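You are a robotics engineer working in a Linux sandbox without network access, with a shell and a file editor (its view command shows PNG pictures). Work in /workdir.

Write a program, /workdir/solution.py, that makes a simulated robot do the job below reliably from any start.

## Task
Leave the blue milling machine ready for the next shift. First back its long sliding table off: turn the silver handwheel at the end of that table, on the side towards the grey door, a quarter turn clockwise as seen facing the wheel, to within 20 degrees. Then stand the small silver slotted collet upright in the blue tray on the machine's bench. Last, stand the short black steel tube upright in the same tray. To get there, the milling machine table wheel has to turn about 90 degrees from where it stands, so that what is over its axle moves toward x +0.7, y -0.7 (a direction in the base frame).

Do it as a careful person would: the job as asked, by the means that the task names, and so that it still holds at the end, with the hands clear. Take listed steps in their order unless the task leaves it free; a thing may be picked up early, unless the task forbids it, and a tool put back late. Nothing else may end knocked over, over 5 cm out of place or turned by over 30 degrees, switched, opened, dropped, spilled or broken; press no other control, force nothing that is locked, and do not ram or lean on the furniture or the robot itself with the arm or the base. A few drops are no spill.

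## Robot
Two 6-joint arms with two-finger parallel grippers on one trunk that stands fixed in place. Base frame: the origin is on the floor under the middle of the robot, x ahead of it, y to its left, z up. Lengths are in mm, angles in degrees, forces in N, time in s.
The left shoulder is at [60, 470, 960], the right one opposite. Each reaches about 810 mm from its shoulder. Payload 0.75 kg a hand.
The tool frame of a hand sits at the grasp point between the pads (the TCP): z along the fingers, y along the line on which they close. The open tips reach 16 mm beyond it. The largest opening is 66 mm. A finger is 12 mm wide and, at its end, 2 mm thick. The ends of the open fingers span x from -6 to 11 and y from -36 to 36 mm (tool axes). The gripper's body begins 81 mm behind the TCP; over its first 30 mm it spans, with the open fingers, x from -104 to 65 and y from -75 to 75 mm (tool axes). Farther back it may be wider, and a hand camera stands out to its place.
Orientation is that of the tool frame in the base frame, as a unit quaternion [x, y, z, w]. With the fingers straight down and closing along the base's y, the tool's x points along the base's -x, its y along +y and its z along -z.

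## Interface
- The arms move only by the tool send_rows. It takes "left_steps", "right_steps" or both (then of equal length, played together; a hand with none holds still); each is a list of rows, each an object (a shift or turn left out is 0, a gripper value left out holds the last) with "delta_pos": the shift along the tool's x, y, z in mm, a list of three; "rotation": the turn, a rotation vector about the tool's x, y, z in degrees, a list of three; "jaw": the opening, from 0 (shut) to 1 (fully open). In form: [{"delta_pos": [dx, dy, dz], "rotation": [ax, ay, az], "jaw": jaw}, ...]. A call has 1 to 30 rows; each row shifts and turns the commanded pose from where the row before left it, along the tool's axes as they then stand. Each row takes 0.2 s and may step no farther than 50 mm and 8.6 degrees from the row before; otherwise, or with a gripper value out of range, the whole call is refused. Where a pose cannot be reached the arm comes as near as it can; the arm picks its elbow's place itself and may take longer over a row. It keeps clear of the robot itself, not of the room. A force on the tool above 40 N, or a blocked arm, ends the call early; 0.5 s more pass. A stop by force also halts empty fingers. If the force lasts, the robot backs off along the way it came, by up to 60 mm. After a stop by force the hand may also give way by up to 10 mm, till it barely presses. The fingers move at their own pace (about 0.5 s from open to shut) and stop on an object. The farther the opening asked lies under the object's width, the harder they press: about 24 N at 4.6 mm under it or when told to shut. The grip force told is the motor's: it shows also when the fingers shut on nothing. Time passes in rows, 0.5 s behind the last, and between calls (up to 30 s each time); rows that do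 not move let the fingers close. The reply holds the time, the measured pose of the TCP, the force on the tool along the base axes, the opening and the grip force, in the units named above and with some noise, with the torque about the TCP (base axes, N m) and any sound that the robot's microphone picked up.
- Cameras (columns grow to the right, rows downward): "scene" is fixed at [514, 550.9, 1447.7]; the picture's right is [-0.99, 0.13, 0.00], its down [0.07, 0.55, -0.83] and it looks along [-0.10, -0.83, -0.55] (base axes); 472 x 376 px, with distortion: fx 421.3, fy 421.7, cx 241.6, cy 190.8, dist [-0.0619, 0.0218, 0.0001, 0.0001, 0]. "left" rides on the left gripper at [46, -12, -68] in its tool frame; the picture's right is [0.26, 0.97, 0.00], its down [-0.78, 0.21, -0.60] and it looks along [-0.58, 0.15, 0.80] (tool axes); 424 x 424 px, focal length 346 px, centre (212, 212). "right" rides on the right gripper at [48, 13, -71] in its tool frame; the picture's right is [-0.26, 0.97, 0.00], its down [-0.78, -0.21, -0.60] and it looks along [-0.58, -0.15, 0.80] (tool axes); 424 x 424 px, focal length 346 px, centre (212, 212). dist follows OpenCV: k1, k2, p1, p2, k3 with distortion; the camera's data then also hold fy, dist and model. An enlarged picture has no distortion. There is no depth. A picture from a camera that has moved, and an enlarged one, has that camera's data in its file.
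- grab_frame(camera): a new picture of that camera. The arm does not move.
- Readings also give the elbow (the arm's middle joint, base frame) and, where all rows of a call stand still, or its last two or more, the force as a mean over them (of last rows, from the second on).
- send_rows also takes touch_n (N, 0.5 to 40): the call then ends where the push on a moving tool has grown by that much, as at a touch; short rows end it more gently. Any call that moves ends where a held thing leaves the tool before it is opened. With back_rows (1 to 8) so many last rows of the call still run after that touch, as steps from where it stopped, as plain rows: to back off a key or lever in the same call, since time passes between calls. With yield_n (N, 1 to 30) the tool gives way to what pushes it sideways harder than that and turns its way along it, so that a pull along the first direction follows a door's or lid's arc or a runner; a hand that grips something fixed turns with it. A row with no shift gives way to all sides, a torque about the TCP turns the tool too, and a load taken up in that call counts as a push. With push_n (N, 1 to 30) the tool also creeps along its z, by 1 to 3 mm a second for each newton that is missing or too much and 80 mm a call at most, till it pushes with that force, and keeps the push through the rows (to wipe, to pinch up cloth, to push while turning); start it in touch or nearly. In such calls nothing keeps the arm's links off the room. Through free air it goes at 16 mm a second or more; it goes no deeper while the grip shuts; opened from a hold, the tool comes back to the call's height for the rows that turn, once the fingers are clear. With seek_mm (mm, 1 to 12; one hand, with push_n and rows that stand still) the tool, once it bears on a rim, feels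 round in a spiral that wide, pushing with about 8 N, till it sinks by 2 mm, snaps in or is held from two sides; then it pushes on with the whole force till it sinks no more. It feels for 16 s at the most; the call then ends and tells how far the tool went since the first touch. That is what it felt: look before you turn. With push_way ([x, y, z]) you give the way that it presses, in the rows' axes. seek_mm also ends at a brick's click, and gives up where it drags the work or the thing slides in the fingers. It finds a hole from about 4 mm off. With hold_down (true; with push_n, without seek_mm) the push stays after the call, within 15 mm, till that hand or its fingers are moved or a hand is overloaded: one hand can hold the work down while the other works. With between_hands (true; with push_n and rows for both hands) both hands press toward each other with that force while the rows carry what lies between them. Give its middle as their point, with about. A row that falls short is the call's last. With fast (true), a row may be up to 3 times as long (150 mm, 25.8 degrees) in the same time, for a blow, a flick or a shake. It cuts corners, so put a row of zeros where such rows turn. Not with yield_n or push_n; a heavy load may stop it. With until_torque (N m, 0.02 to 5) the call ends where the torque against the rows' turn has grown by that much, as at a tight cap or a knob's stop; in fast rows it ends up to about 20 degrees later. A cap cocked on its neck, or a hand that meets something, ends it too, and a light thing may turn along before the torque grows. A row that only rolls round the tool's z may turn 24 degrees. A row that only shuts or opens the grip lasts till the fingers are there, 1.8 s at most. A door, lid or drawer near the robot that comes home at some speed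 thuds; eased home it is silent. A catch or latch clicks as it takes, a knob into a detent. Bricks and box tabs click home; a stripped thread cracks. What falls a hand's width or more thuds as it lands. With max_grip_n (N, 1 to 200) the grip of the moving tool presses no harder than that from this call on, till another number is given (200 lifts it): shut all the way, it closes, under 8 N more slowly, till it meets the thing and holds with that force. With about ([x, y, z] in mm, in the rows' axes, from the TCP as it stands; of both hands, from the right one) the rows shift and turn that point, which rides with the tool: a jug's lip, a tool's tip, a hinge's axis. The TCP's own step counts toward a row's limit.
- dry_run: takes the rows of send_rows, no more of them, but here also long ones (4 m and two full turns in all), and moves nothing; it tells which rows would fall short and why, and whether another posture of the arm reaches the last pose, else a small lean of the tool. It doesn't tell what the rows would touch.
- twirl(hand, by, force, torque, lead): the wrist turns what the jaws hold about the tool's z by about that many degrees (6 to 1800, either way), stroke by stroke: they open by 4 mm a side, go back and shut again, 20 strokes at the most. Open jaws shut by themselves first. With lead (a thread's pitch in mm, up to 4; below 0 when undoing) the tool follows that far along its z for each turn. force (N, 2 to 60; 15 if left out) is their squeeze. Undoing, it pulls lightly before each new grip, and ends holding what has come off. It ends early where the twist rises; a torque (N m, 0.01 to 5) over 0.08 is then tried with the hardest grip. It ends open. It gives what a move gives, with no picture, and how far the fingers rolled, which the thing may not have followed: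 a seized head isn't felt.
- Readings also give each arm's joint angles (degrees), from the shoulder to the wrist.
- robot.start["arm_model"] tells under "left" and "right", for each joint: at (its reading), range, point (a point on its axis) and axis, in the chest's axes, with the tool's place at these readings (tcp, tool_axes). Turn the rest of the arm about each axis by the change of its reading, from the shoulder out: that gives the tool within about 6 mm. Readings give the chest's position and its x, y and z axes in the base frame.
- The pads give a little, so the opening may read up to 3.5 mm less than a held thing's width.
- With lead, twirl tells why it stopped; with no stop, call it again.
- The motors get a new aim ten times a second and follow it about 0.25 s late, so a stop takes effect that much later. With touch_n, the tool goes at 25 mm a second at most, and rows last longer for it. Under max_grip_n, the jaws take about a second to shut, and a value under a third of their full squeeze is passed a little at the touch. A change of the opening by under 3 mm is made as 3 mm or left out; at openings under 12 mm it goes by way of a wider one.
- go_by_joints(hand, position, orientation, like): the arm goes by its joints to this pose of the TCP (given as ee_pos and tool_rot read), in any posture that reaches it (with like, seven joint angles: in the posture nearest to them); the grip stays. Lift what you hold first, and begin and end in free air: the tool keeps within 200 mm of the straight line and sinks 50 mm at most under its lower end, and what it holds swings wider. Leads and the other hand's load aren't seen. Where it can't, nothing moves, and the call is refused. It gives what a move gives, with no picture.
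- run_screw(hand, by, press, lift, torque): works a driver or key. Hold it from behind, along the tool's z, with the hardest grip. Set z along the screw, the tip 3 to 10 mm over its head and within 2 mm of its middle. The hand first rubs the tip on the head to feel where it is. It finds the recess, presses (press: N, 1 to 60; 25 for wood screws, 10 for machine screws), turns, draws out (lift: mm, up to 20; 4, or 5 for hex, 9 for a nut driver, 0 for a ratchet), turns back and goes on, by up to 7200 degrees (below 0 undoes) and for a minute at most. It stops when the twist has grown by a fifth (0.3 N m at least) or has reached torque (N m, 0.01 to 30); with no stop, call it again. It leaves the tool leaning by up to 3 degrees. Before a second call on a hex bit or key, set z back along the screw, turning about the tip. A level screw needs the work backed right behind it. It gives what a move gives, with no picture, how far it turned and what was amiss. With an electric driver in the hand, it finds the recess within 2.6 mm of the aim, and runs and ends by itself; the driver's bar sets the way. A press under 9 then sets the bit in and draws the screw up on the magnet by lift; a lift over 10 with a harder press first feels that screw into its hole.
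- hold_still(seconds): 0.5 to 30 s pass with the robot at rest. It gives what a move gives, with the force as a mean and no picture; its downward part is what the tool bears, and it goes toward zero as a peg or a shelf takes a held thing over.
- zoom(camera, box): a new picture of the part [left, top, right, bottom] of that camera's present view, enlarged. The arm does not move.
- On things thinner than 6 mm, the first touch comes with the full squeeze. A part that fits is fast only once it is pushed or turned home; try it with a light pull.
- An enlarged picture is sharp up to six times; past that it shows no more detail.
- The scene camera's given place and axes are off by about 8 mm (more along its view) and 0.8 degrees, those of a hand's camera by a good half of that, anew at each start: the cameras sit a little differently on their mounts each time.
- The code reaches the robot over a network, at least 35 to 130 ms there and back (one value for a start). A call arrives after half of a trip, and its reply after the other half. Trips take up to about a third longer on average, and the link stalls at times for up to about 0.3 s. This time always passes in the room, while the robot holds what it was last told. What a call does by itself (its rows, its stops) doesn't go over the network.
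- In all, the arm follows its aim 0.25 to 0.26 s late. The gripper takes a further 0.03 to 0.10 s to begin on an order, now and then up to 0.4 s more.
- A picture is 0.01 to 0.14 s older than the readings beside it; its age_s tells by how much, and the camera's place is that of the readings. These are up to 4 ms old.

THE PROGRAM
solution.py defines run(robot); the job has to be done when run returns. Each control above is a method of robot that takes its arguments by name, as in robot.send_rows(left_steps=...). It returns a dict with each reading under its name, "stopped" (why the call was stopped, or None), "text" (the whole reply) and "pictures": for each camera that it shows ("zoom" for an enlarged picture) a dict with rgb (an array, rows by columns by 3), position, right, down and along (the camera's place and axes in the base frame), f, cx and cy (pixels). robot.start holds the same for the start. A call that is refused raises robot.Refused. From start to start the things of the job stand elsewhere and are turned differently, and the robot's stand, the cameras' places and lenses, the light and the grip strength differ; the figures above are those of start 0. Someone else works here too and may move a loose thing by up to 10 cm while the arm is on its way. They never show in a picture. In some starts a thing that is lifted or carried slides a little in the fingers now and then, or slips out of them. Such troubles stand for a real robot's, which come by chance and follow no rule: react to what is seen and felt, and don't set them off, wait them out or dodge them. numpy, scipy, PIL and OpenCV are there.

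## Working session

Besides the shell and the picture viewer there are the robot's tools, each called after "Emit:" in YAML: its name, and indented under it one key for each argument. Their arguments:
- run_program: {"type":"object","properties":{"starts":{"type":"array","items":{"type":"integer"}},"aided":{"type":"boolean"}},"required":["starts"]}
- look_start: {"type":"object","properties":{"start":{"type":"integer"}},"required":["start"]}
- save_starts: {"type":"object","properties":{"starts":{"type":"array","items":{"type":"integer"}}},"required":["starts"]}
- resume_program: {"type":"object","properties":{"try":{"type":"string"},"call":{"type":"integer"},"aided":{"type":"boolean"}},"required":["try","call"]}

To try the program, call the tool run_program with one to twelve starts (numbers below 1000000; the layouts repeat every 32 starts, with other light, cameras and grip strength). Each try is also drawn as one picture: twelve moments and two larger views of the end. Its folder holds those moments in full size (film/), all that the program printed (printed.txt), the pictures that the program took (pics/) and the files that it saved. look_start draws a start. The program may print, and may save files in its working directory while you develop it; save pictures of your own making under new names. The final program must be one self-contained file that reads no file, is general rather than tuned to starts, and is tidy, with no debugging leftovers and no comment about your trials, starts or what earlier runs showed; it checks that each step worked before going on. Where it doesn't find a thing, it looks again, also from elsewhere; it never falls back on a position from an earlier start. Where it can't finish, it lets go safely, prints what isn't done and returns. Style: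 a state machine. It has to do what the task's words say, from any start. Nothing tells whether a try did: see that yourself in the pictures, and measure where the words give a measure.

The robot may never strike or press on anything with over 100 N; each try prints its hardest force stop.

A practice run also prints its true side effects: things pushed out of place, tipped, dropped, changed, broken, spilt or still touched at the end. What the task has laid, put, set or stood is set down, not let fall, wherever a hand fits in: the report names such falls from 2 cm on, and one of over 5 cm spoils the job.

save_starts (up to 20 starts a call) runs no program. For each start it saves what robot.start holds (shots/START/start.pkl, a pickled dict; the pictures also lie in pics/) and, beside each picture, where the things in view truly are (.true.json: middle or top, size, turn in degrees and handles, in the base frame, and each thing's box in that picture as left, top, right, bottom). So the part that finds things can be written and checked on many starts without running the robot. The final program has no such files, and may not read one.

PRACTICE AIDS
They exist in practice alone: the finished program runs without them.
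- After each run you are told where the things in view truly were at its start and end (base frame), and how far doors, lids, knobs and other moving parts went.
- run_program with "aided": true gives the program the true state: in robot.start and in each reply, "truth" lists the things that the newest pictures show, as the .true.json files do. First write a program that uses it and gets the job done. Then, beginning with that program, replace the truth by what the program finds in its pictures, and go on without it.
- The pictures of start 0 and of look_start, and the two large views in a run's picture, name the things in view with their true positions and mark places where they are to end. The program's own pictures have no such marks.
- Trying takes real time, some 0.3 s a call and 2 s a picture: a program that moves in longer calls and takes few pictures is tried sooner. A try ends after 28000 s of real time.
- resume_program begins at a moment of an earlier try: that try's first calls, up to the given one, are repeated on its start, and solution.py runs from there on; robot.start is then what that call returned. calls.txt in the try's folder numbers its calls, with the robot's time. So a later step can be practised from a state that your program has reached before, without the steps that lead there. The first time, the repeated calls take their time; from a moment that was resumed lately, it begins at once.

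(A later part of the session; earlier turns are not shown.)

```bash
cd /workdir; sed -n 1020,1420p solution.py
```

```text
        return result

    def clearance(self, arm, joints, opening, load=None, leave_out=(), travelling=False):
        """The room left round the arm and its load in each posture.

        On its way the arm also keeps off the other arm, and above whatever may stand on the bench.
        """
        tools, centres, radii = arm.balls(joints, opening)
        if load:
            leave_out = tuple(leave_out) + (load.thing,)
        on_mill = place(inverse(self.mill), centres)
        gaps = np.minimum(self.distance(centres, leave_out), to_boxes(centres, STAND[None]))
        gaps = np.minimum(gaps, to_boxes(on_mill, BENCH[None]))
        if self.tray is not None:
            gaps = np.minimum(gaps, to_boxes(place(inverse(self.tray), centres), TRAY_BOTTOM[None]))
        if travelling:
            gaps = np.minimum(gaps, to_boxes(on_mill, BENCH[None] + UP * (TUBE.height - 10)))
            for other in (other.body() for other in self.arms if other is not arm):
                big = other.radii > 12
                apart = np.linalg.norm(centres[:, :, None] - other.centres[big], axis=-1) - other.radii[big]
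                gaps = np.minimum(gaps, apart.min(-1) - 15)
        gaps = (gaps - radii).min(1)
        if load:
            reach = load.thing.height / 2 - load.thing.radius * 0.6
            core = carried(tools, place(load.grip, np.linspace(-reach, reach, 4)[:, None] * UP))
            gaps = np.minimum(gaps, self.distance(core, leave_out).min(1) - load.thing.radius)
        return gaps

    def cheapest(self, arm, stages, bias=0.0, limit=np.inf, **options):
        """The cost and index of the least awkward choice; each stage holds a posture for each choice."""
        cost = bias + np.max([arm.strain(stage.joints) for stage in stages], axis=0)
        cost[np.ptp([stage.joints[:, 3] for stage in stages], axis=0) > 70] = np.inf
        order, best = np.argsort(cost), (np.inf, 0)
        for batch in np.array_split(order, len(order) // 150 + 1):
            for stage in stages:
                batch = batch[cost[batch] < min(limit, best[0])]
                if len(batch):
                    room = self.clearance(arm, stage.joints[batch], stage.opening, stage.load, **options)
                    cost[batch] += np.where(room > -GRAZE, 5 * np.exp(-np.maximum(room, -GRAZE) / 6), np.inf)
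            best = min([best, *zip(cost[batch], batch)])
        return best

    def hazard(self, points):
        """How bad it would be to lose a load at each of the points: the worse the higher and the nearer the edge."""
        return ((points[..., 2] - BENCH_Z) / 100) ** 2 + np.maximum(self.off_bench(points) / 40 + 1.5, 0) ** 2

    def route(self, arm, goal, load=None):
        """Postures along the shortest way to the goal that keeps clear, or None; a load stays low over the bench."""
        start = arm.tool
        outward = unit(((start + goal)[:3, 3] / 2 - arm.shoulder) * [1, 1, 0])
        stops = [pose(arm.shoulder + outward * reach + UP * 130, aim(heading(outward), 20)) for reach in (300, 420)]
        for tool, back, lift, pull in itertools.product((start, goal), (0, 60), (0, 50, 130), (0, 100, 220)):
            if back or lift or pull:
                inward = unit((arm.shoulder - tool[:3, 3]) * [1, 1, 0])
                stops.append(nudged(backed(tool, back), UP * lift + inward * pull))
        for share, lift, inward in itertools.product((0.1, 0.5, 0.9) if load else (), (15, 30), (0, 45)):
            between = arm.forward([1 - share, share] @ arm.joints([start, goal]))[0][0] @ arm.error
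            stops.append(nudged(between, self.mill[:3, :3] @ [0, inward, lift]))
        stops = arm.joints([start, goal] + stops)
        places = arm.forward(stops)[0][:, :3, 3]
        lengths = np.linalg.norm(places[:, None] - places, axis=-1) + 0.5 * np.abs(stops[:, None] - stops).max(-1)
        if load:
            along = arm.forward(np.linspace(stops[:, None], stops, 5))[0][:, :3, 3]
            lengths *= self.hazard(along).reshape(5, *lengths.shape).mean(0)

        def clearances(joints):
            return np.array([self.clearance(arm, joints, arm.opening, load, travelling=wary) for wary in (False, True)])

        room = clearances(stops)

        @functools.cache
        def spare(i, j):
            path = arm.swing(stops[i], stops[j], 15, 6)
            from_ends = np.linalg.norm(arm.forward(path)[0][:, None, :3, 3] - places[:2], axis=-1)
            wanted = np.minimum((room[:, None, :2] - 2 + 0.2 * from_ends).min(-1), MARGIN)
            return (clearances(path) - wanted).min()

        usable = 2 + np.flatnonzero((np.isfinite(arm.strain(stops)) & (room.min(0) > 5))[2:])
        ways = [(0, 1)] + [(0, k, 1) for k in usable] + [(0, i, j, 1) for i, j in itertools.permutations(usable, 2)]
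        ways.sort(key=lambda way: sum(lengths[leg] + 15 for leg in zip(way, way[1:])))
        for allowed, way in itertools.product((0, -8), ways):
            legs = list(zip(way, way[1:]))
            if all(spare(*leg) >= allowed for leg in sorted(legs, key=lambda leg: min(leg) > 1)):
                return np.vstack([[*arm.swing(stops[i], stops[j]), stops[j]] for i, j in legs])
        return None


# ---------------------------------------------------------------- choosing grips, places and viewpoints

CRANK_HOLD = 63.0                       # where along the crank it is gripped
CRANK_CREEP = 0.12                      # mm that it rolls toward the fingertips for each degree that it turns
LEANS = sorted([*range(10, 71, 5), -30, -40, -50, -60, 80, 90, 110, 135], key=lambda lean: abs(lean - 22))
ASKEW = (0, 35, -35, 70, -70)           # by how much a thing that is laid down may point past the arm
TRAY_SPOTS = np.array(list(itertools.product(np.linspace(-54, 54, 13), np.linspace(-27, 27, 7), [TRAY_FLOOR])))

Choice = namedtuple("Choice", "cost tool")
Plan = namedtuple("Plan", "cost arm grip pick place")


def approach_opening(thing, frame):
    return 2 * thing.radius + (13 if on_its_side(frame) else 22)


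def release_opening(thing):
    return 2 * thing.radius + 14


def all_round(frames, tool):
    """The tool, given in a thing's frame, carried round the thing as it is in each of the frames."""
    turns = poses(np.zeros((48, 3)), turn(np.outer(np.arange(48) * 7.5, UP)))
    return (np.reshape(frames, (-1, 1, 4, 4)) @ turns @ tool).reshape(-1, 4, 4)


def between_pads(thing, grip):
    """Whether the fingers can be holding a thing that has this frame in the tool's frame."""
    *across, along = place(inverse(grip), PAD)
    return abs(grip[1, 3]) < 5 and abs(grip[1, 2]) < 0.3 and np.hypot(*across) < 18 and abs(along) < thing.height


def aligned(tool, grip, frame):
    """The pose nearest to the tool's in which the gripped thing's middle and axis are those of the frame."""
    axis = (tool @ grip)[:3, 2]
    wanted = frame[:3, 2] * np.sign(axis @ frame[:3, 2])
    axes = turn(unit(np.cross(axis, wanted)) * angle_between(axis, wanted)) @ tool[:3, :3]
    return pose(frame[:3, 3] - axes @ grip[:3, 3], axes)


def grips(thing):
    """Ways to hold the thing, each with how much it is disliked."""
    for end, shallow, lean in itertools.product(thing.ends, (0, 1), LEANS):
        height = (thing.hold + 3 * shallow) * (1 if abs(lean) < 80 else 0.5 if abs(lean) <= 90 else -0.3)
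        tool = pose(axes=turn([end, 0, 0])) @ backed(tool_at(UP * height, aim(0, lean)), 4 * shallow)
        yield inverse(tool), min(((abs(lean) - 22) / 30) ** 2, 4) + 2.5 * shallow


def choose_pick(room, arm, thing, grip, limit=np.inf):
    tools = all_round(room.things[thing], inverse(grip))
    stages = [Stage(arm.joints(stage), approach_opening(thing, room.things[thing]))
              for stage in (tools, backed(tools, 20), backed(tools, 40), backed(tools, 70))]
    stages += [Stage(arm.joints(raised(tools, height)), 2 * thing.radius) for height in (20, 45)]
    blind = room.hidden(room.things[thing][:3, 3], carried(backed(tools, 30), [arm.mount[:3, 3]])[:, 0], [thing])
    cost, k = room.cheapest(arm, stages, 2.0 * blind + 8.0 * room.failures(tools), limit, leave_out=[thing])
    return Choice(cost, tools[k])


def choose_place(room, arm, load, targets, dislikes, limit=np.inf):
    """The best tool pose in which the load rests in one of the target frames."""
    thing, tools = load.thing, all_round(targets, inverse(load.grip))
    bias = np.repeat(dislikes, len(tools) // len(targets)) + 8.0 * room.failures(tools)
    open_ = bias + arm.strain(arm.joints(tools)) < limit
    if not open_.any():
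        return Choice(np.inf, None)
    tools = tools[open_]
    stages = [Stage(arm.joints(tools), release_opening(thing), load)]
    stages += [Stage(arm.joints(backed(tools, back)), release_opening(thing)) for back in (20, 40, 70)]
    stages += [Stage(arm.joints(raised(tools, height)), 2 * thing.radius, load) for height in (25, 55)]
    cost, k = room.cheapest(arm, stages, bias[open_], limit, leave_out=[thing])
    return Choice(cost, tools[k])


def tray_targets(room, thing):
    """Frames of the thing standing in the tray, and how much each is disliked.

    The middle is left for the other thing, and the end that was up is to be up again.
    """
    frames = [standing(thing, foot, end) for end in thing.ends for foot in place(room.tray, TRAY_SPOTS)]
    dislikes = [40 * bool(end) + ((abs(x) - 32) / 28) ** 2 for end in thing.ends for x in TRAY_SPOTS[:, 0]]
    return np.array(frames), np.array(dislikes)


def bench_targets(room, thing):
    """Frames on the bench from which the thing can be taken anew: standing, or else lying with its top to an arm."""
    frames, dislikes = [], []
    for spot in bench_spots(35):
        foot = place(room.mill, spot)
        if room.off_bench(foot) < -55 and not room.in_tray(foot):
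            arm = min(room.arms, key=lambda arm: np.linalg.norm(foot - arm.shoulder))
            cramped = 4 * np.exp(-room.distance(foot + UP * 30, [thing]) / 60)
            frames += [standing(thing, foot)] + [lying(thing, foot, arm.azimuth(foot) + 180 + off) for off in ASKEW]
            dislikes += [cramped] + [cramped + 20 + (off / 25) ** 2 for off in ASKEW]
    return np.array(frames), np.array(dislikes)


def all_targets(room, thing, detour):
    """The targets in the tray and, disliked by `detour` more, those on the bench."""
    in_tray, on_bench = tray_targets(room, thing), bench_targets(room, thing)
    return np.vstack([in_tray[0], on_bench[0]]), np.r_[in_tray[1], on_bench[1] + detour]


def plan_move(room, thing, targets, dislikes):
    """The best way to pick the thing up and rest it in one of the target frames, or None."""
    best = Plan(np.inf, None, None, None, None)
    for (grip, dislike), arm in itertools.product(grips(thing), room.arms):
        pick = choose_pick(room, arm, thing, grip, best.cost - dislike)
        cost = dislike + pick.cost
        if cost < best.cost:
            put = choose_place(room, arm, Load(thing, grip), targets, dislikes, best.cost - cost)
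            if cost + put.cost < best.cost:
                best = Plan(cost + put.cost, arm, grip, pick.tool, put.tool)
    return best if best.arm else None


def choose_vantage(room, arm, point, distance, side, load=None, leave_out=()):
    """A tool pose from which the hand's camera sees the point, as nearly as may be from the given side."""
    sidelong, pitch, farther, row = np.array(list(itertools.product(
        range(-60, 61, 10), range(-30, 81, 10), (1.0, 1.3, 1.7), (-0.3,) if load else (-0.2, 0.2)))).T
    axes = link_axes(arm.azimuth(point) + sidelong, pitch - 90)
    rays = (axes @ unit(arm.mount[:3, 2] + row[:, None] * arm.mount[:3, 1])[..., None])[..., 0]
    eyes = point - rays * distance * farther[:, None]
    tools = poses(eyes - axes @ arm.mount[:3, 3], axes)
    bias = 8 * (1 + rays @ unit(side)) + 4 * (farther - 1) + 3 * row + 8 * room.hidden(point, eyes, leave_out)
    if load:
        bias += 0.2 * np.maximum(room.off_bench(tools[:, :3, 3]) + 40, 0)
    cost, k = room.cheapest(arm, [Stage(arm.joints(tools), FULL_OPENING, load)], bias, travelling=True)
    return Choice(cost, tools[k])


def crank_point(room, angle):
    return place(room.mill @ wheel_frame(angle), (CRANK_ARM, 0, CRANK_HOLD))


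def crank_paths(room, arm, joints, angles):
    """For postures that hold the crank at the first angle, those that hold it at each of the angles.

    Elbow and forearm keep still: a nearly straight elbow that folds makes the arm feel a force that is not there.
    """
    moving, axle = [0, 1, 4, 5], room.mill[:3, 1]

    def held(postures, creep):
        tools = arm.forward(postures)[0] @ arm.error
        return np.c_[carried(tools, [PAD + UP * creep])[:, 0], 100 * tools[:, :3, 1] @ axle]

    start, paths = held(joints, 0), [joints]
    for angle in angles[1:]:
        joints, creep = joints.copy(), CRANK_CREEP * abs(angle - angles[0])
        wanted = start + np.r_[crank_point(room, angle) - crank_point(room, angles[0]), 0]
        for _ in range(4):
            now = held(joints, creep)
            slopes = np.stack([held(joints + 0.1 * np.eye(6)[k], creep) - now for k in moving], axis=2) / 0.1
            joints[:, moving] += np.clip(np.linalg.pinv(slopes) @ (wanted - now)[..., None], -12, 12)[..., 0]
        joints[np.linalg.norm(held(joints, creep) - wanted, axis=1) > 1, 2] = 0
        paths.append(joints)
    return np.array(paths)


def plan_stroke(room, arms, end):
    """The arm and the tool pose at the crank that best take it on to the angle."""
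    point, axle, options = crank_point(room, room.crank), room.mill[:3, 1], []
    for arm in arms:
        tools = []
        for sidelong, pitch, flip in itertools.product(range(-45, 46, 5), range(30, 116, 5), (1, -1)):
            along = aim(arm.azimuth(point) + sidelong, pitch)[:, 2]
            across = unit(np.cross(axle, along)) * flip
            tools.append(tool_at(point, np.c_[np.cross(across, along), across, along]))
        tools = np.array(tools)
        tools = tools[np.isfinite(arm.strain(arm.joints(tools)))]
        if len(tools):
            paths = crank_paths(room, arm, arm.joints(tools), np.linspace(room.crank, end, 4))
            ends = arm.forward(paths[-1])[0] @ arm.error
            stages = [*paths, arm.joints(backed(tools, 60)), arm.joints(backed(ends, 60))]
            bias = 2 * (tools[:, :3, 2] @ axle) ** 2 + 3 * (tools[:, :3, 0] @ axle > 0) + (paths[0, :, 3] / 80) ** 2
            cost, k = room.cheapest(arm, [Stage(joints, FULL_OPENING) for joints in stages], bias,
                                    leave_out=["crank"], travelling=True)
            options.append((cost, arm, tools[k]))
    cost, arm, hold = min(options, key=lambda option: option[0], default=(np.inf, None, None))
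    if not np.isfinite(cost):
        raise Setback("no arm can hold the crank through its turn")
    return arm, hold


# ---------------------------------------------------------------- the job, as a state machine

WHEEL_TURN = -90.0                      # clockwise as seen facing the wheel
WHEEL_TOLERANCE, LONGEST_STROKE = 7.0, 54.0
CRANK_SQUEEZE = 12.0
THINGS = (COLLET, TUBE)                 # in the order in which they go into the tray
STEPS = ("turn the wheel", "stand the collet in the tray", "stand the tube in the tray", "see that both stand")
AHEAD = np.array(list(itertools.product(range(400, 851, 90), range(-500, 201, 100), (850, 1050))), float)
MILL_SEEN, SEEN, FOUND = 0.33, 0.4, 0.52    # least scores: of the mill, of what is expected, of what is searched for
MOST_SETBACKS = 12                      # for one step of the job

State = enum.Enum("State", "PARK FIND_MILL READ_WHEEL GRIP_CRANK TURN_CRANK SURVEY PLAN APPROACH GRASP CARRY SET_DOWN "
                           "RELEASE CHECK RECOVER PUT_ASIDE PUT_DOWN WITHDRAW REPORT DONE")
WAY_OUT = {State.PUT_ASIDE: State.PUT_DOWN, State.PUT_DOWN: State.REPORT, State.WITHDRAW: State.REPORT}


class Job:
    """Each state is the method of its name and returns the next state.

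    A Setback leads to RECOVER, and after too many of them to PUT_ASIDE, which begins the way out.
    """

    def __init__(self, robot):
        self.robot = robot
        self.arms = [Arm(robot, "right"), Arm(robot, "left")]
        self.room = Room(self.arms)
        self.overview = View(robot.start["pictures"]["scene"])
        self.step = 0                   # how many of the STEPS are done
        self.setbacks = Counter()
        self.in_doubt = False           # whether what is in the tray has to be looked at again
        self.crank_start = self.stroke_end = self.detour = self.move = self.load = self.target = None

    def run(self):
        state = State.PARK
        while state is not State.DONE:
            try:
                state = getattr(self, state.name.lower())()
            except (Setback, self.robot.Refused) as trouble:
                print("%s: %s" % (state.name, trouble))
                self.setbacks[self.step] += 1
                state = WAY_OUT.get(state, State.RECOVER if self.tries <= MOST_SETBACKS else State.PUT_ASIDE)

    @property
    def tries(self):
        return self.setbacks[self.step]

    @property
    def thing(self):
        return THINGS[self.step - 1]

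    # ---- moving

    def use(self, arm):
        if arm is not self.arm:
            self.rest(self.arm)
            self.arm = arm

    def travel(self, arm, goal):
        for _ in range(4):
            if gap(arm.tool, goal) < 8 and np.linalg.norm(turn_of(goal[:3, :3].T @ arm.tool[:3, :3])) < 3:
                return
            if self.room.mill is None:
                path = arm.swing(arm.posture, arm.joints(goal)[0])
            else:
                path = self.room.route(arm, goal, self.load if arm is self.arm else None)
            if path is None:
                raise Setback("there is no clear way for the %s arm" % arm.side)
            stopped = arm.play(path)
            self.check_hold()
            if not stopped:
                return
            if not arm.stretched:
                self.setbacks[self.step] += 2       # a bump is not to be risked as often as a vain look
                break
            arm.heave(12)                           # the hand sinks at each stop
        raise Setback("the %s arm was stopped on its way" % arm.side)

    def settle(self, goal, tolerance):
        """Goes straight to the goal and corrects until the tool is there or meets something."""
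        arm = self.arm
        for _ in range(4):
            if gap(arm.tool, goal) < tolerance:
                return
            stopped = arm.glide(goal)
            self.check_hold()
            if stopped and not arm.stretched:
                break
        if gap(arm.tool, goal) > tolerance + 6:
            self.room.vain_poses.append(goal)
            raise Setback("the %s hand stays %.0f mm from its aim" % (arm.side, gap(arm.tool, goal)))

    def lift(self, height):
        """Raises the hand straight up or, where that would leave the elbow nearly straight, from the shoulder."""
        arm, goal = self.arm, raised(self.arm.tool, height)
        if arm.can_glide(goal) and arm.joints(goal)[0, 2] > 30:
            self.settle(goal, 10)
        else:
            arm.heave(height)
            self.check_hold()

    def lower(self, tool, deepest):
        """Goes down from the tool pose until the hand is stopped, or stays behind its aim, as the load is borne."""
        arm = self.arm
        for depth in np.arange(1, deepest, 4):
            goal = raised(tool, -depth)
            stopped = arm.glide(goal, 4, learn=False)
            self.check_hold()
            borne = not arm.stretched if stopped else depth > 1 and arm.tool[2, 3] - goal[2, 3] > 8
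            if borne:
                return
        raise Setback("the %s does not come to rest" % self.load.thing.name)

    def let_go(self, opening):
        """Opens the fingers that far if they grip something, draws them back unless they are clear, and opens them."""
        arm, self.load = self.arm, None
        if arm.gripping:
            arm.relax()
            centred = arm.tool
            arm.set_jaws(opening)
            self.settle(centred, 10)
        if self.room.clearance(arm, arm.posture[None], FULL_OPENING, travelling=True)[0] < MARGIN:
            if arm.can_glide(backed(arm.tool, 65)):
                self.settle(backed(arm.tool, 65), 10)
            else:
                self.lift(90)
        if arm.opening < FULL_OPENING - 3:
            arm.set_jaws(FULL_OPENING)

    def rest(self, arm):
        """Draws the arm in to its shoulder, out of the scene camera's way."""
```

```bash
cd /workdir; sed -n 1420,1830p solution.py
```

```text
        """Draws the arm in to its shoulder, out of the scene camera's way."""
        work = AHEAD if self.room.mill is None else place(self.room.mill, [*bench_spots(60), HUB[:3, 3]])
        tools = [arm.drawn_in(azimuth, *REST) for azimuth in (arm.first_azimuth, arm.first_azimuth / 2, 0)]
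        hidden = [arm.body(arm.joints(tool)).hides(work, self.overview.camera[:3, 3]).mean() for tool in tools]
        self.travel(arm, tools[np.argmin(np.round(hidden, 1))])

    def check_hold(self):
        if self.load and not self.arm.gripping:
            thing, frame, self.load = self.load.thing, self.arm.tool @ self.load.grip, None
            self.room.things[thing] = pose((*frame[:2, 3], BENCH_Z + thing.height / 2), frame[:3, :3])
            raise Setback("the %s has left the fingers" % thing.name)

    # ---- looking

    def leeway(self, reach):
        """How far round its expected place something is looked for: farther after each setback."""
        return reach + 10 * min(self.tries, 3)

    def scene_view(self, point=None):
        """The scene camera's view, enlarged round the point if one is given."""
        if point is None:
            picture = self.robot.grab_frame(camera="scene")["pictures"]["scene"]
        else:
            size, seen_at = self.overview.size, place(inverse(self.room.scene_error), point)
            half = size / size[1] * min(110 * self.overview.scale(seen_at), size[1] / 4)
            middle = np.clip(self.overview.pixels(seen_at), half, size - half)
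            box = [int(round(edge)) for edge in (*(middle - half), *(middle + half))]
            picture = self.robot.zoom(camera="scene", box=box)["pictures"]["zoom"]
        arms = [(np.eye(4), [arm.body() for arm in self.arms])]
        return View(picture, self.room.scene_error @ given_camera(picture), arms)

    def hand_view(self):
        view = self.arm.view(self.arm.picture())
        if self.load:
            self.room.things[self.load.thing] = self.arm.tool @ self.load.grip
        return view

    def vantage(self, arm, point, distance, side, leave_out=()):
        """Where to look at the point from; after each setback it is another place."""
        elsewhere = turn(UP * 110 * self.tries) @ [0.4 * (self.tries > 0), 0, 0]
        return choose_vantage(self.room, arm, point, distance, unit(side) + elsewhere, self.load, leave_out)

    def go_to_see(self, point, distance, side, leave_out=()):
        vantage = self.vantage(self.arm, point, distance, side, leave_out)
        if not np.isfinite(vantage.cost):
            raise Setback("the %s hand cannot get a view of that place" % self.arm.side)
        self.travel(self.arm, vantage.tool)

    def adopt(self, view, fit, frame):
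        """Learns where the hand is, and shifts the whole room, from the fit of something expected in the frame."""
        self.arm.adopt(fit.camera)
        view.move_to(fit.camera)
        self.room.shift(pose((fit.pose - frame)[:3, 3]))

    def sight_wheel(self, reach, span):
        """Finds the wheel again, and its crank within `span` degrees of where it was."""
        room, view = self.room, self.hand_view()
        last = room.crank or 0.0
        fit = find_wheel(view, room.mill, last + np.arange(-span, span + 1, 5), reach)
        if fit.score < SEEN:
            raise Setback("the wheel is not where it was")
        room.crank = last + (crank_angle(room.mill, fit.pose) - last + 180) % 360 - 180
        self.adopt(view, fit, room.mill @ HUB)

    def sight_thing(self, view, thing, reach):
        frame = self.room.things[thing]
        fallen = 4 * on_its_side(frame)
        fit = track(view.behind(self.room.screens([thing])), thing.edges, spun(thing, frame), reach,
                    (reach / 4, reach / 4, 0, fallen, fallen, 6), HAND_CAMERA_SD)
        if fit.score < SEEN:
            raise Setback("the %s is not where it was" % thing.name)
        self.adopt(view, fit, frame)
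        self.room.things[thing] = fit.pose

    def sight_tray(self, view, reach):
        """The fit of the tray in the hand's view; only a good one is taken over."""
        fit = track(view.behind(self.room.screens(["tray"])), tray_edges, [self.room.tray], reach,
                    (reach / 4, reach / 4, 0, 0, 0, 0), HAND_CAMERA_SD, 0.12)
        if fit.score >= SEEN:
            self.adopt(view, fit, self.room.tray)
        return fit

    def sight_load(self, view):
        """Measures how the thing sits in the fingers, in which it may have slid or swung, unless its foot is hidden."""
        thing, tool = self.load.thing, self.arm.tool
        frames = spun(thing, tool @ self.load.grip)
        if self.room.hidden(frames[0][:3, 3] - UP * (thing.height / 2 - 2), view.camera[None, :3, 3], [thing]).any():
            return
        unmoved = view.behind([]).fit(thing.edges, frames[0], (0.5,) * 6, reaches=(2, 2))
        fit = track(view, thing.edges, frames, 10, (4, 4, 4, 6, 6, 6))
        if fit.score < FOUND or not between_pads(thing, inverse(tool) @ fit.pose):
            frames = [nudged(frame, spin=tool[:3, 1] * swing) for frame in frames for swing in range(-72, 73, 12)]
            fit = track(view, thing.edges, frames, 18, (8, 8, 8, 6, 6, 6))
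        if fit.score >= max(FOUND, unmoved.score + 0.06) and between_pads(thing, inverse(tool) @ fit.pose):
            self.load = Load(thing, inverse(tool) @ fit.pose)

    def sight_load_from_afar(self):
        """Learns where the hand is from where the scene camera sees its load, if it does."""
        arm, thing, frame = self.arm, self.load.thing, self.arm.tool @ self.load.grip
        view = self.scene_view(frame[:3, 3]).behind(self.room.screens([thing]))
        fit = track(view, thing.edges, spun(thing, frame), 50, (12, 12, 3, 2, 2, 6))
        if fit.score >= FOUND:
            arm.adopt(pose((fit.pose - frame)[:3, 3]) @ arm.tool @ arm.mount)

    def bench_views(self, missing, guesses):
        """Views of the bench for as long as they are asked for: from the scene camera, then from the hand.

        They go first to where what is still missing was last, and to the best guesses for it.
        """
        last = {"tray": self.room.tray, **self.room.things}

        def points():
            for what in list(missing):
                for frame in (last.get(what), guesses[what].pose):
                    if what in missing and frame is not None:
                        yield frame[:3, 3]
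            yield from place(self.room.mill, bench_spots(150))

        yield self.scene_view()
        yield from map(self.scene_view, points())
        for point in points():
            if np.isfinite(self.vantage(self.arm, point, 270, UP, missing).cost):
                self.go_to_see(point, 270, UP, missing)
                yield self.hand_view()

    # ---- states: getting ready

    def park(self):
        for arm in self.arms:
            arm.view(self.robot.start["pictures"][arm.side])
            self.rest(arm)
            arm.view(arm.picture())
        return State.FIND_MILL

    def find_mill(self):
        """Looks for the mill with the scene camera and, failing that, with a hand: each time another way."""
        room, view, shoulders = self.room, self.scene_view(), [arm.shoulder for arm in self.arms]
        fit = find_mill(view, shoulders, SCENE_CAMERA_SD)
        if fit.score >= MILL_SEEN:
            room.scene_error = fit.camera @ inverse(view.camera) @ room.scene_error
        else:
            self.use(self.arms[self.tries // 3 % 2])
            azimuth = self.arm.azimuth(AHEAD.mean(0)) + (0, -20, 20)[self.tries % 3]
            self.travel(self.arm, self.arm.drawn_in(azimuth, *LOOKOUT))
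            fit = find_mill(self.hand_view(), shoulders, HAND_CAMERA_SD)
            if fit.score < SEEN:
                raise Setback("the milling machine is not to be seen")
        room.mill = fit.pose
        return State.READ_WHEEL

    # ---- states: the wheel

    def read_wheel(self):
        """Reads the crank's angle, which counts only if it agrees with where the crank was left."""
        room, expected = self.room, self.room.crank
        hub, front = place(room.mill, HUB[:3, 3] - [0, 30, 0]), room.mill[:3, :3] @ [-0.4, -1, 0.4]
        self.use(min(self.arms, key=lambda arm: self.vantage(arm, hub, 230, front).cost))
        self.go_to_see(hub, 230, front)
        self.sight_wheel(45, 180)
        if expected is not None and abs(room.crank - expected) > 15:
            raise Setback("the crank is not where it was")
        left = WHEEL_TURN if self.crank_start is None else self.crank_start + WHEEL_TURN - room.crank
        if abs(left) < WHEEL_TOLERANCE + self.tries / 2:
            self.step += 1
            return State.SURVEY
        self.stroke_end = room.crank + left / np.ceil(abs(left) / LONGEST_STROKE)
        return State.GRIP_CRANK

    def grip_crank(self):
        room, expected = self.room, self.room.crank
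        arm, hold = plan_stroke(room, self.arms, self.stroke_end)
        self.use(arm)
        self.travel(arm, backed(hold, 60))
        self.sight_wheel(35, 60)
        if abs(room.crank - expected) > 15:
            raise Setback("the crank is not where it was")
        if self.crank_start is None:
            self.crank_start = (room.crank + expected) / 2
        hold = plan_stroke(room, [arm], self.stroke_end)[1]
        self.travel(arm, backed(hold, 60))
        self.settle(backed(hold, 25), 6)
        offset = hold[:3, 3] - crank_point(room, room.crank)
        self.sight_wheel(10, 5)
        self.settle(pose(crank_point(room, room.crank) + offset, hold[:3, :3]), 3)
        arm.set_jaws(0, CRANK_SQUEEZE)
        if not CRANK_RADIUS < arm.opening < 2.5 * CRANK_RADIUS:
            raise Setback("the fingers missed the crank")
        return State.TURN_CRANK

    def turn_crank(self):
        """Takes the crank round in short moves, leaning on it the more the farther it has trailed."""
        room, arm = self.room, self.arm
        angles = np.linspace(room.crank, self.stroke_end, int(abs(self.stroke_end - room.crank) / 1.5) + 2)
        whole = crank_paths(room, arm, arm.posture[None], angles)[:, 0]
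        pads = carried(arm.forward(whole)[0] @ arm.error, [PAD])[:, 0]
        done, push, brace = 0, 6.0, 0.1
        for _ in range(14):
            ahead = min(done + 8, len(angles) - 1)
            path = crank_paths(room, arm, arm.posture[None], np.linspace(angles[done], angles[ahead], 4))[1:, 0]
            if min(whole[:, 2].min(), path[:, 2].min()) < 1:
                raise Setback("the hand cannot follow the crank from this grip")
            way = unit(crank_point(room, angles[ahead]) - crank_point(room, angles[done]))
            stopped = arm.play(path - [0, 0, brace, 0, 0, 0], push * arm.leaning(path[-1], way), learn=False)
            done = np.argmin(np.linalg.norm(pads - place(arm.tool, PAD), axis=1))
            room.crank = angles[done]
            if done >= len(angles) - 3 or not arm.gripping:
                break
            if stopped:
                brace += 0.25
            else:
                push = np.clip(push + 0.7 * (ahead - done) * np.linalg.norm(pads[1] - pads[0]), 0, 35)
        self.let_go(FULL_OPENING)
        if done < len(angles) / 2:
            raise Setback("the wheel did not follow the hand")
        return State.READ_WHEEL

    # ---- states: the loose things

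    def survey(self):
        """Finds the tray, the things that are still to be moved and, when in doubt, those already in the tray."""
        room = self.room
        missing = ["tray", *([] if self.load else THINGS if self.in_doubt else THINGS[self.step - 1:])]
        guesses = dict.fromkeys(missing, NO_FIT)
        if not self.load:
            self.rest(self.arm)
        for view in self.bench_views(missing, guesses):
            for what in list(missing):
                view.behind(room.screens(missing))
                if what == "tray":
                    fit = find_tray(view, room.mill)
                else:
                    fit = find_thing(view, what, place(room.mill, bench_spots(70)), FOUND)
                if fit is NO_FIT or not room.has_place_for(fit.pose, missing):
                    continue
                guesses[what] = best_fit([guesses[what], fit])
                if fit.score >= FOUND:
                    room.put(what, fit.pose, view.camera[:3, 3])
                    missing.remove(what)
            if not missing:
                break
        if "tray" in missing:
            raise Setback("the tray is not to be found")
        if self.load:
            return State.CARRY
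        for k, thing in enumerate(THINGS):
            if thing not in missing and not room.stands_in_tray(thing):
                self.step = min(self.step, k + 1)
        self.in_doubt = bool(missing)
        if self.step > len(THINGS) and not missing:
            self.step += 1
            return State.WITHDRAW
        if self.step > len(THINGS) or self.thing in missing:
            raise Setback("the %s is not to be found" % missing[-1].name)
        return State.PLAN

    def plan(self):
        room, thing = self.room, self.thing
        self.detour = 8 if on_its_side(room.things[thing]) else 50
        self.move = plan_move(room, thing, *all_targets(room, thing, self.detour))
        if self.move is None:
            raise Setback("no arm can take the %s" % thing.name)
        self.use(self.move.arm)
        return State.APPROACH

    def pick_pose(self):
        return aligned(self.move.pick, self.move.grip, self.room.things[self.thing])

    def approach(self):
        thing, middle = self.thing, self.room.things[self.thing][:3, 3]
        self.go_to_see(middle, 200, unit(place(self.move.pick, self.arm.mount[:3, 3]) - middle) + UP, [thing])
        self.sight_thing(self.hand_view(), thing, self.leeway(36))
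        pick = choose_pick(self.room, self.arm, thing, self.move.grip)
        if not np.isfinite(pick.cost):
            raise Setback("the %s cannot be taken as planned" % thing.name)
        self.move = self.move._replace(pick=pick.tool)
        return State.GRASP

    def grasp(self):
        thing, arm = self.thing, self.arm
        self.travel(arm, backed(self.pick_pose(), 70))
        arm.set_jaws(approach_opening(thing, self.room.things[thing]))
        self.sight_thing(self.hand_view(), thing, self.leeway(18))
        self.room.vain_poses.append(self.pick_pose())
        for back, tolerance in ((32, 3), (0, 2)):
            self.settle(backed(self.pick_pose(), back), tolerance)
            self.sight_thing(self.hand_view(), thing, 8)
        self.settle(self.pick_pose(), 2.5)
        grip = inverse(arm.tool) @ self.room.things[thing]
        arm.set_jaws(0)
        if not -6 < arm.opening - 2 * thing.radius < 4:
            raise Setback("the fingers missed the middle of the %s" % thing.name)
        self.room.vain_poses.clear()
        self.load = Load(thing, nudged(grip, (0, -grip[1, 3], 0)))
        self.lift(45)
        return State.CARRY

    def carry(self):
        room, thing = self.room, self.thing
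        self.sight_load(self.hand_view())
        choice = choose_place(room, self.arm, self.load, *all_targets(room, thing, self.detour))
        if not np.isfinite(choice.cost):
            raise Setback("the %s cannot be set down from this grip" % thing.name)
        self.move = self.move._replace(place=choice.tool)
        self.target = inverse(room.mill) @ choice.tool @ self.load.grip
        self.travel(self.arm, raised(choice.tool, 55))
        return State.SET_DOWN

    def place_pose(self):
        return aligned(self.move.place, self.load.grip, self.room.mill @ self.target)

    def set_down(self):
        room, grip = self.room, self.load.grip
        view = self.scene_view().behind(room.screens(["tray", self.thing]))
        from_afar = track(view, tray_edges, [room.tray], 5, (3, 3, 1, 0, 0, 2), least_share=0.25)
        confirmed = from_afar.score >= SEEN and gap(from_afar.pose, room.tray) < 6
        if not confirmed and from_afar.share > 0.5 + 0.1 * self.tries:
            raise Setback("the tray is not where it was")
        for height, reach in ((28, self.leeway(18)), (8, 9), (0, 6)):
            view = self.hand_view()
            from_near = self.sight_tray(view, reach)
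            self.sight_load(view)
            if gap(grip, self.load.grip) > 5 or angle_between(grip[:3, 2], self.load.grip[:3, 2]) > 9:
                raise Setback("the %s has slid in the fingers" % self.thing.name)
            if not confirmed and from_near.score < SEEN and from_near.share > 0.25 + 0.05 * self.tries:
                raise Setback("the tray is not where it was")
            if from_near.score < SEEN and height:
                self.sight_load_from_afar()
            if height:
                self.settle(raised(self.place_pose(), height), 2.5)
        self.lower(self.place_pose(), 48)
        return State.RELEASE

    def release(self):
        room, thing, view = self.room, self.thing, self.hand_view()
        self.sight_tray(view, 6)
        self.sight_load(view)
        frame, target = self.arm.tool @ self.load.grip, room.mill @ self.target
        if frame[2, 3] - target[2, 3] > 17 or angle_between(frame[:3, 2], target[:3, 2]) > 13:
            room.vain_poses.append(self.arm.tool)
            raise Setback("the %s does not rest on its foot" % thing.name)
        room.things[thing] = pose((*frame[:2, 3], target[2, 3]), target[:3, :3])
        self.step += 1
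        self.let_go(release_opening(thing))
        return State.CHECK

    def check(self):
        """Sees from above whether the things that were let go of stand in the tray."""
        room = self.room
        for thing in THINGS[:self.step - 1]:
            self.go_to_see(room.things[thing][:3, 3], 230, UP, [thing])
            view = self.hand_view()
            tray = self.sight_tray(view, 30)
            fit = track(view.behind(room.screens([thing])), thing.edges, spun(thing, room.things[thing]), 35,
                        (10, 10, 2, 0, 0, 6))
            if min(tray.score, fit.score) < SEEN:
                raise Setback("the %s is not to be seen in the tray" % thing.name)
            room.put(thing, fit.pose, view.camera[:3, 3])
            if not room.stands_in_tray(thing):
                raise Setback("the %s does not stand in the tray" % thing.name)
        if self.step <= len(THINGS):
            return State.SURVEY
        self.step += 1
        return State.WITHDRAW

    # ---- states: trouble, and the way out

    def recover(self):
        arm = self.arm
        arm.forget_lag()
        if self.room.crank is None:
            self.rest(arm)
            return State.FIND_MILL
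        self.in_doubt = True
        if self.load:
            self.lift(max(BENCH_Z + 85 - arm.tool[2, 3], 0))
        elif arm.opening < FULL_OPENING - 3:
            self.let_go(arm.opening + 16)
        return State.SURVEY if self.step else State.READ_WHEEL

    def put_aside(self):
        """Takes a load that is still held to a free place on the bench."""
        if self.load:
            choice = choose_place(self.room, self.arm, self.load, *bench_targets(self.room, self.load.thing))
            if np.isfinite(choice.cost):
                self.travel(self.arm, raised(choice.tool, 25))
        return State.PUT_DOWN

    def put_down(self):
        if self.load:
            self.lower(self.arm.tool, self.arm.tool[2, 3] - BENCH_Z + 35)
        return State.WITHDRAW

    def withdraw(self):
        if self.arm.opening < FULL_OPENING - 3:
            self.let_go(self.arm.opening + 16)
        self.rest(self.arm)
        return State.REPORT

    def report(self):
        if self.step < len(STEPS):
            print("Not done: %s." % "; ".join(STEPS[self.step:]))
        else:
            print("Done: the wheel is turned by %.0f degrees, and the collet and the tube stand in the tray."
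                  % (self.crank_start - self.room.crank))
        return State.DONE


def run(robot):
    Job(robot).run()
```

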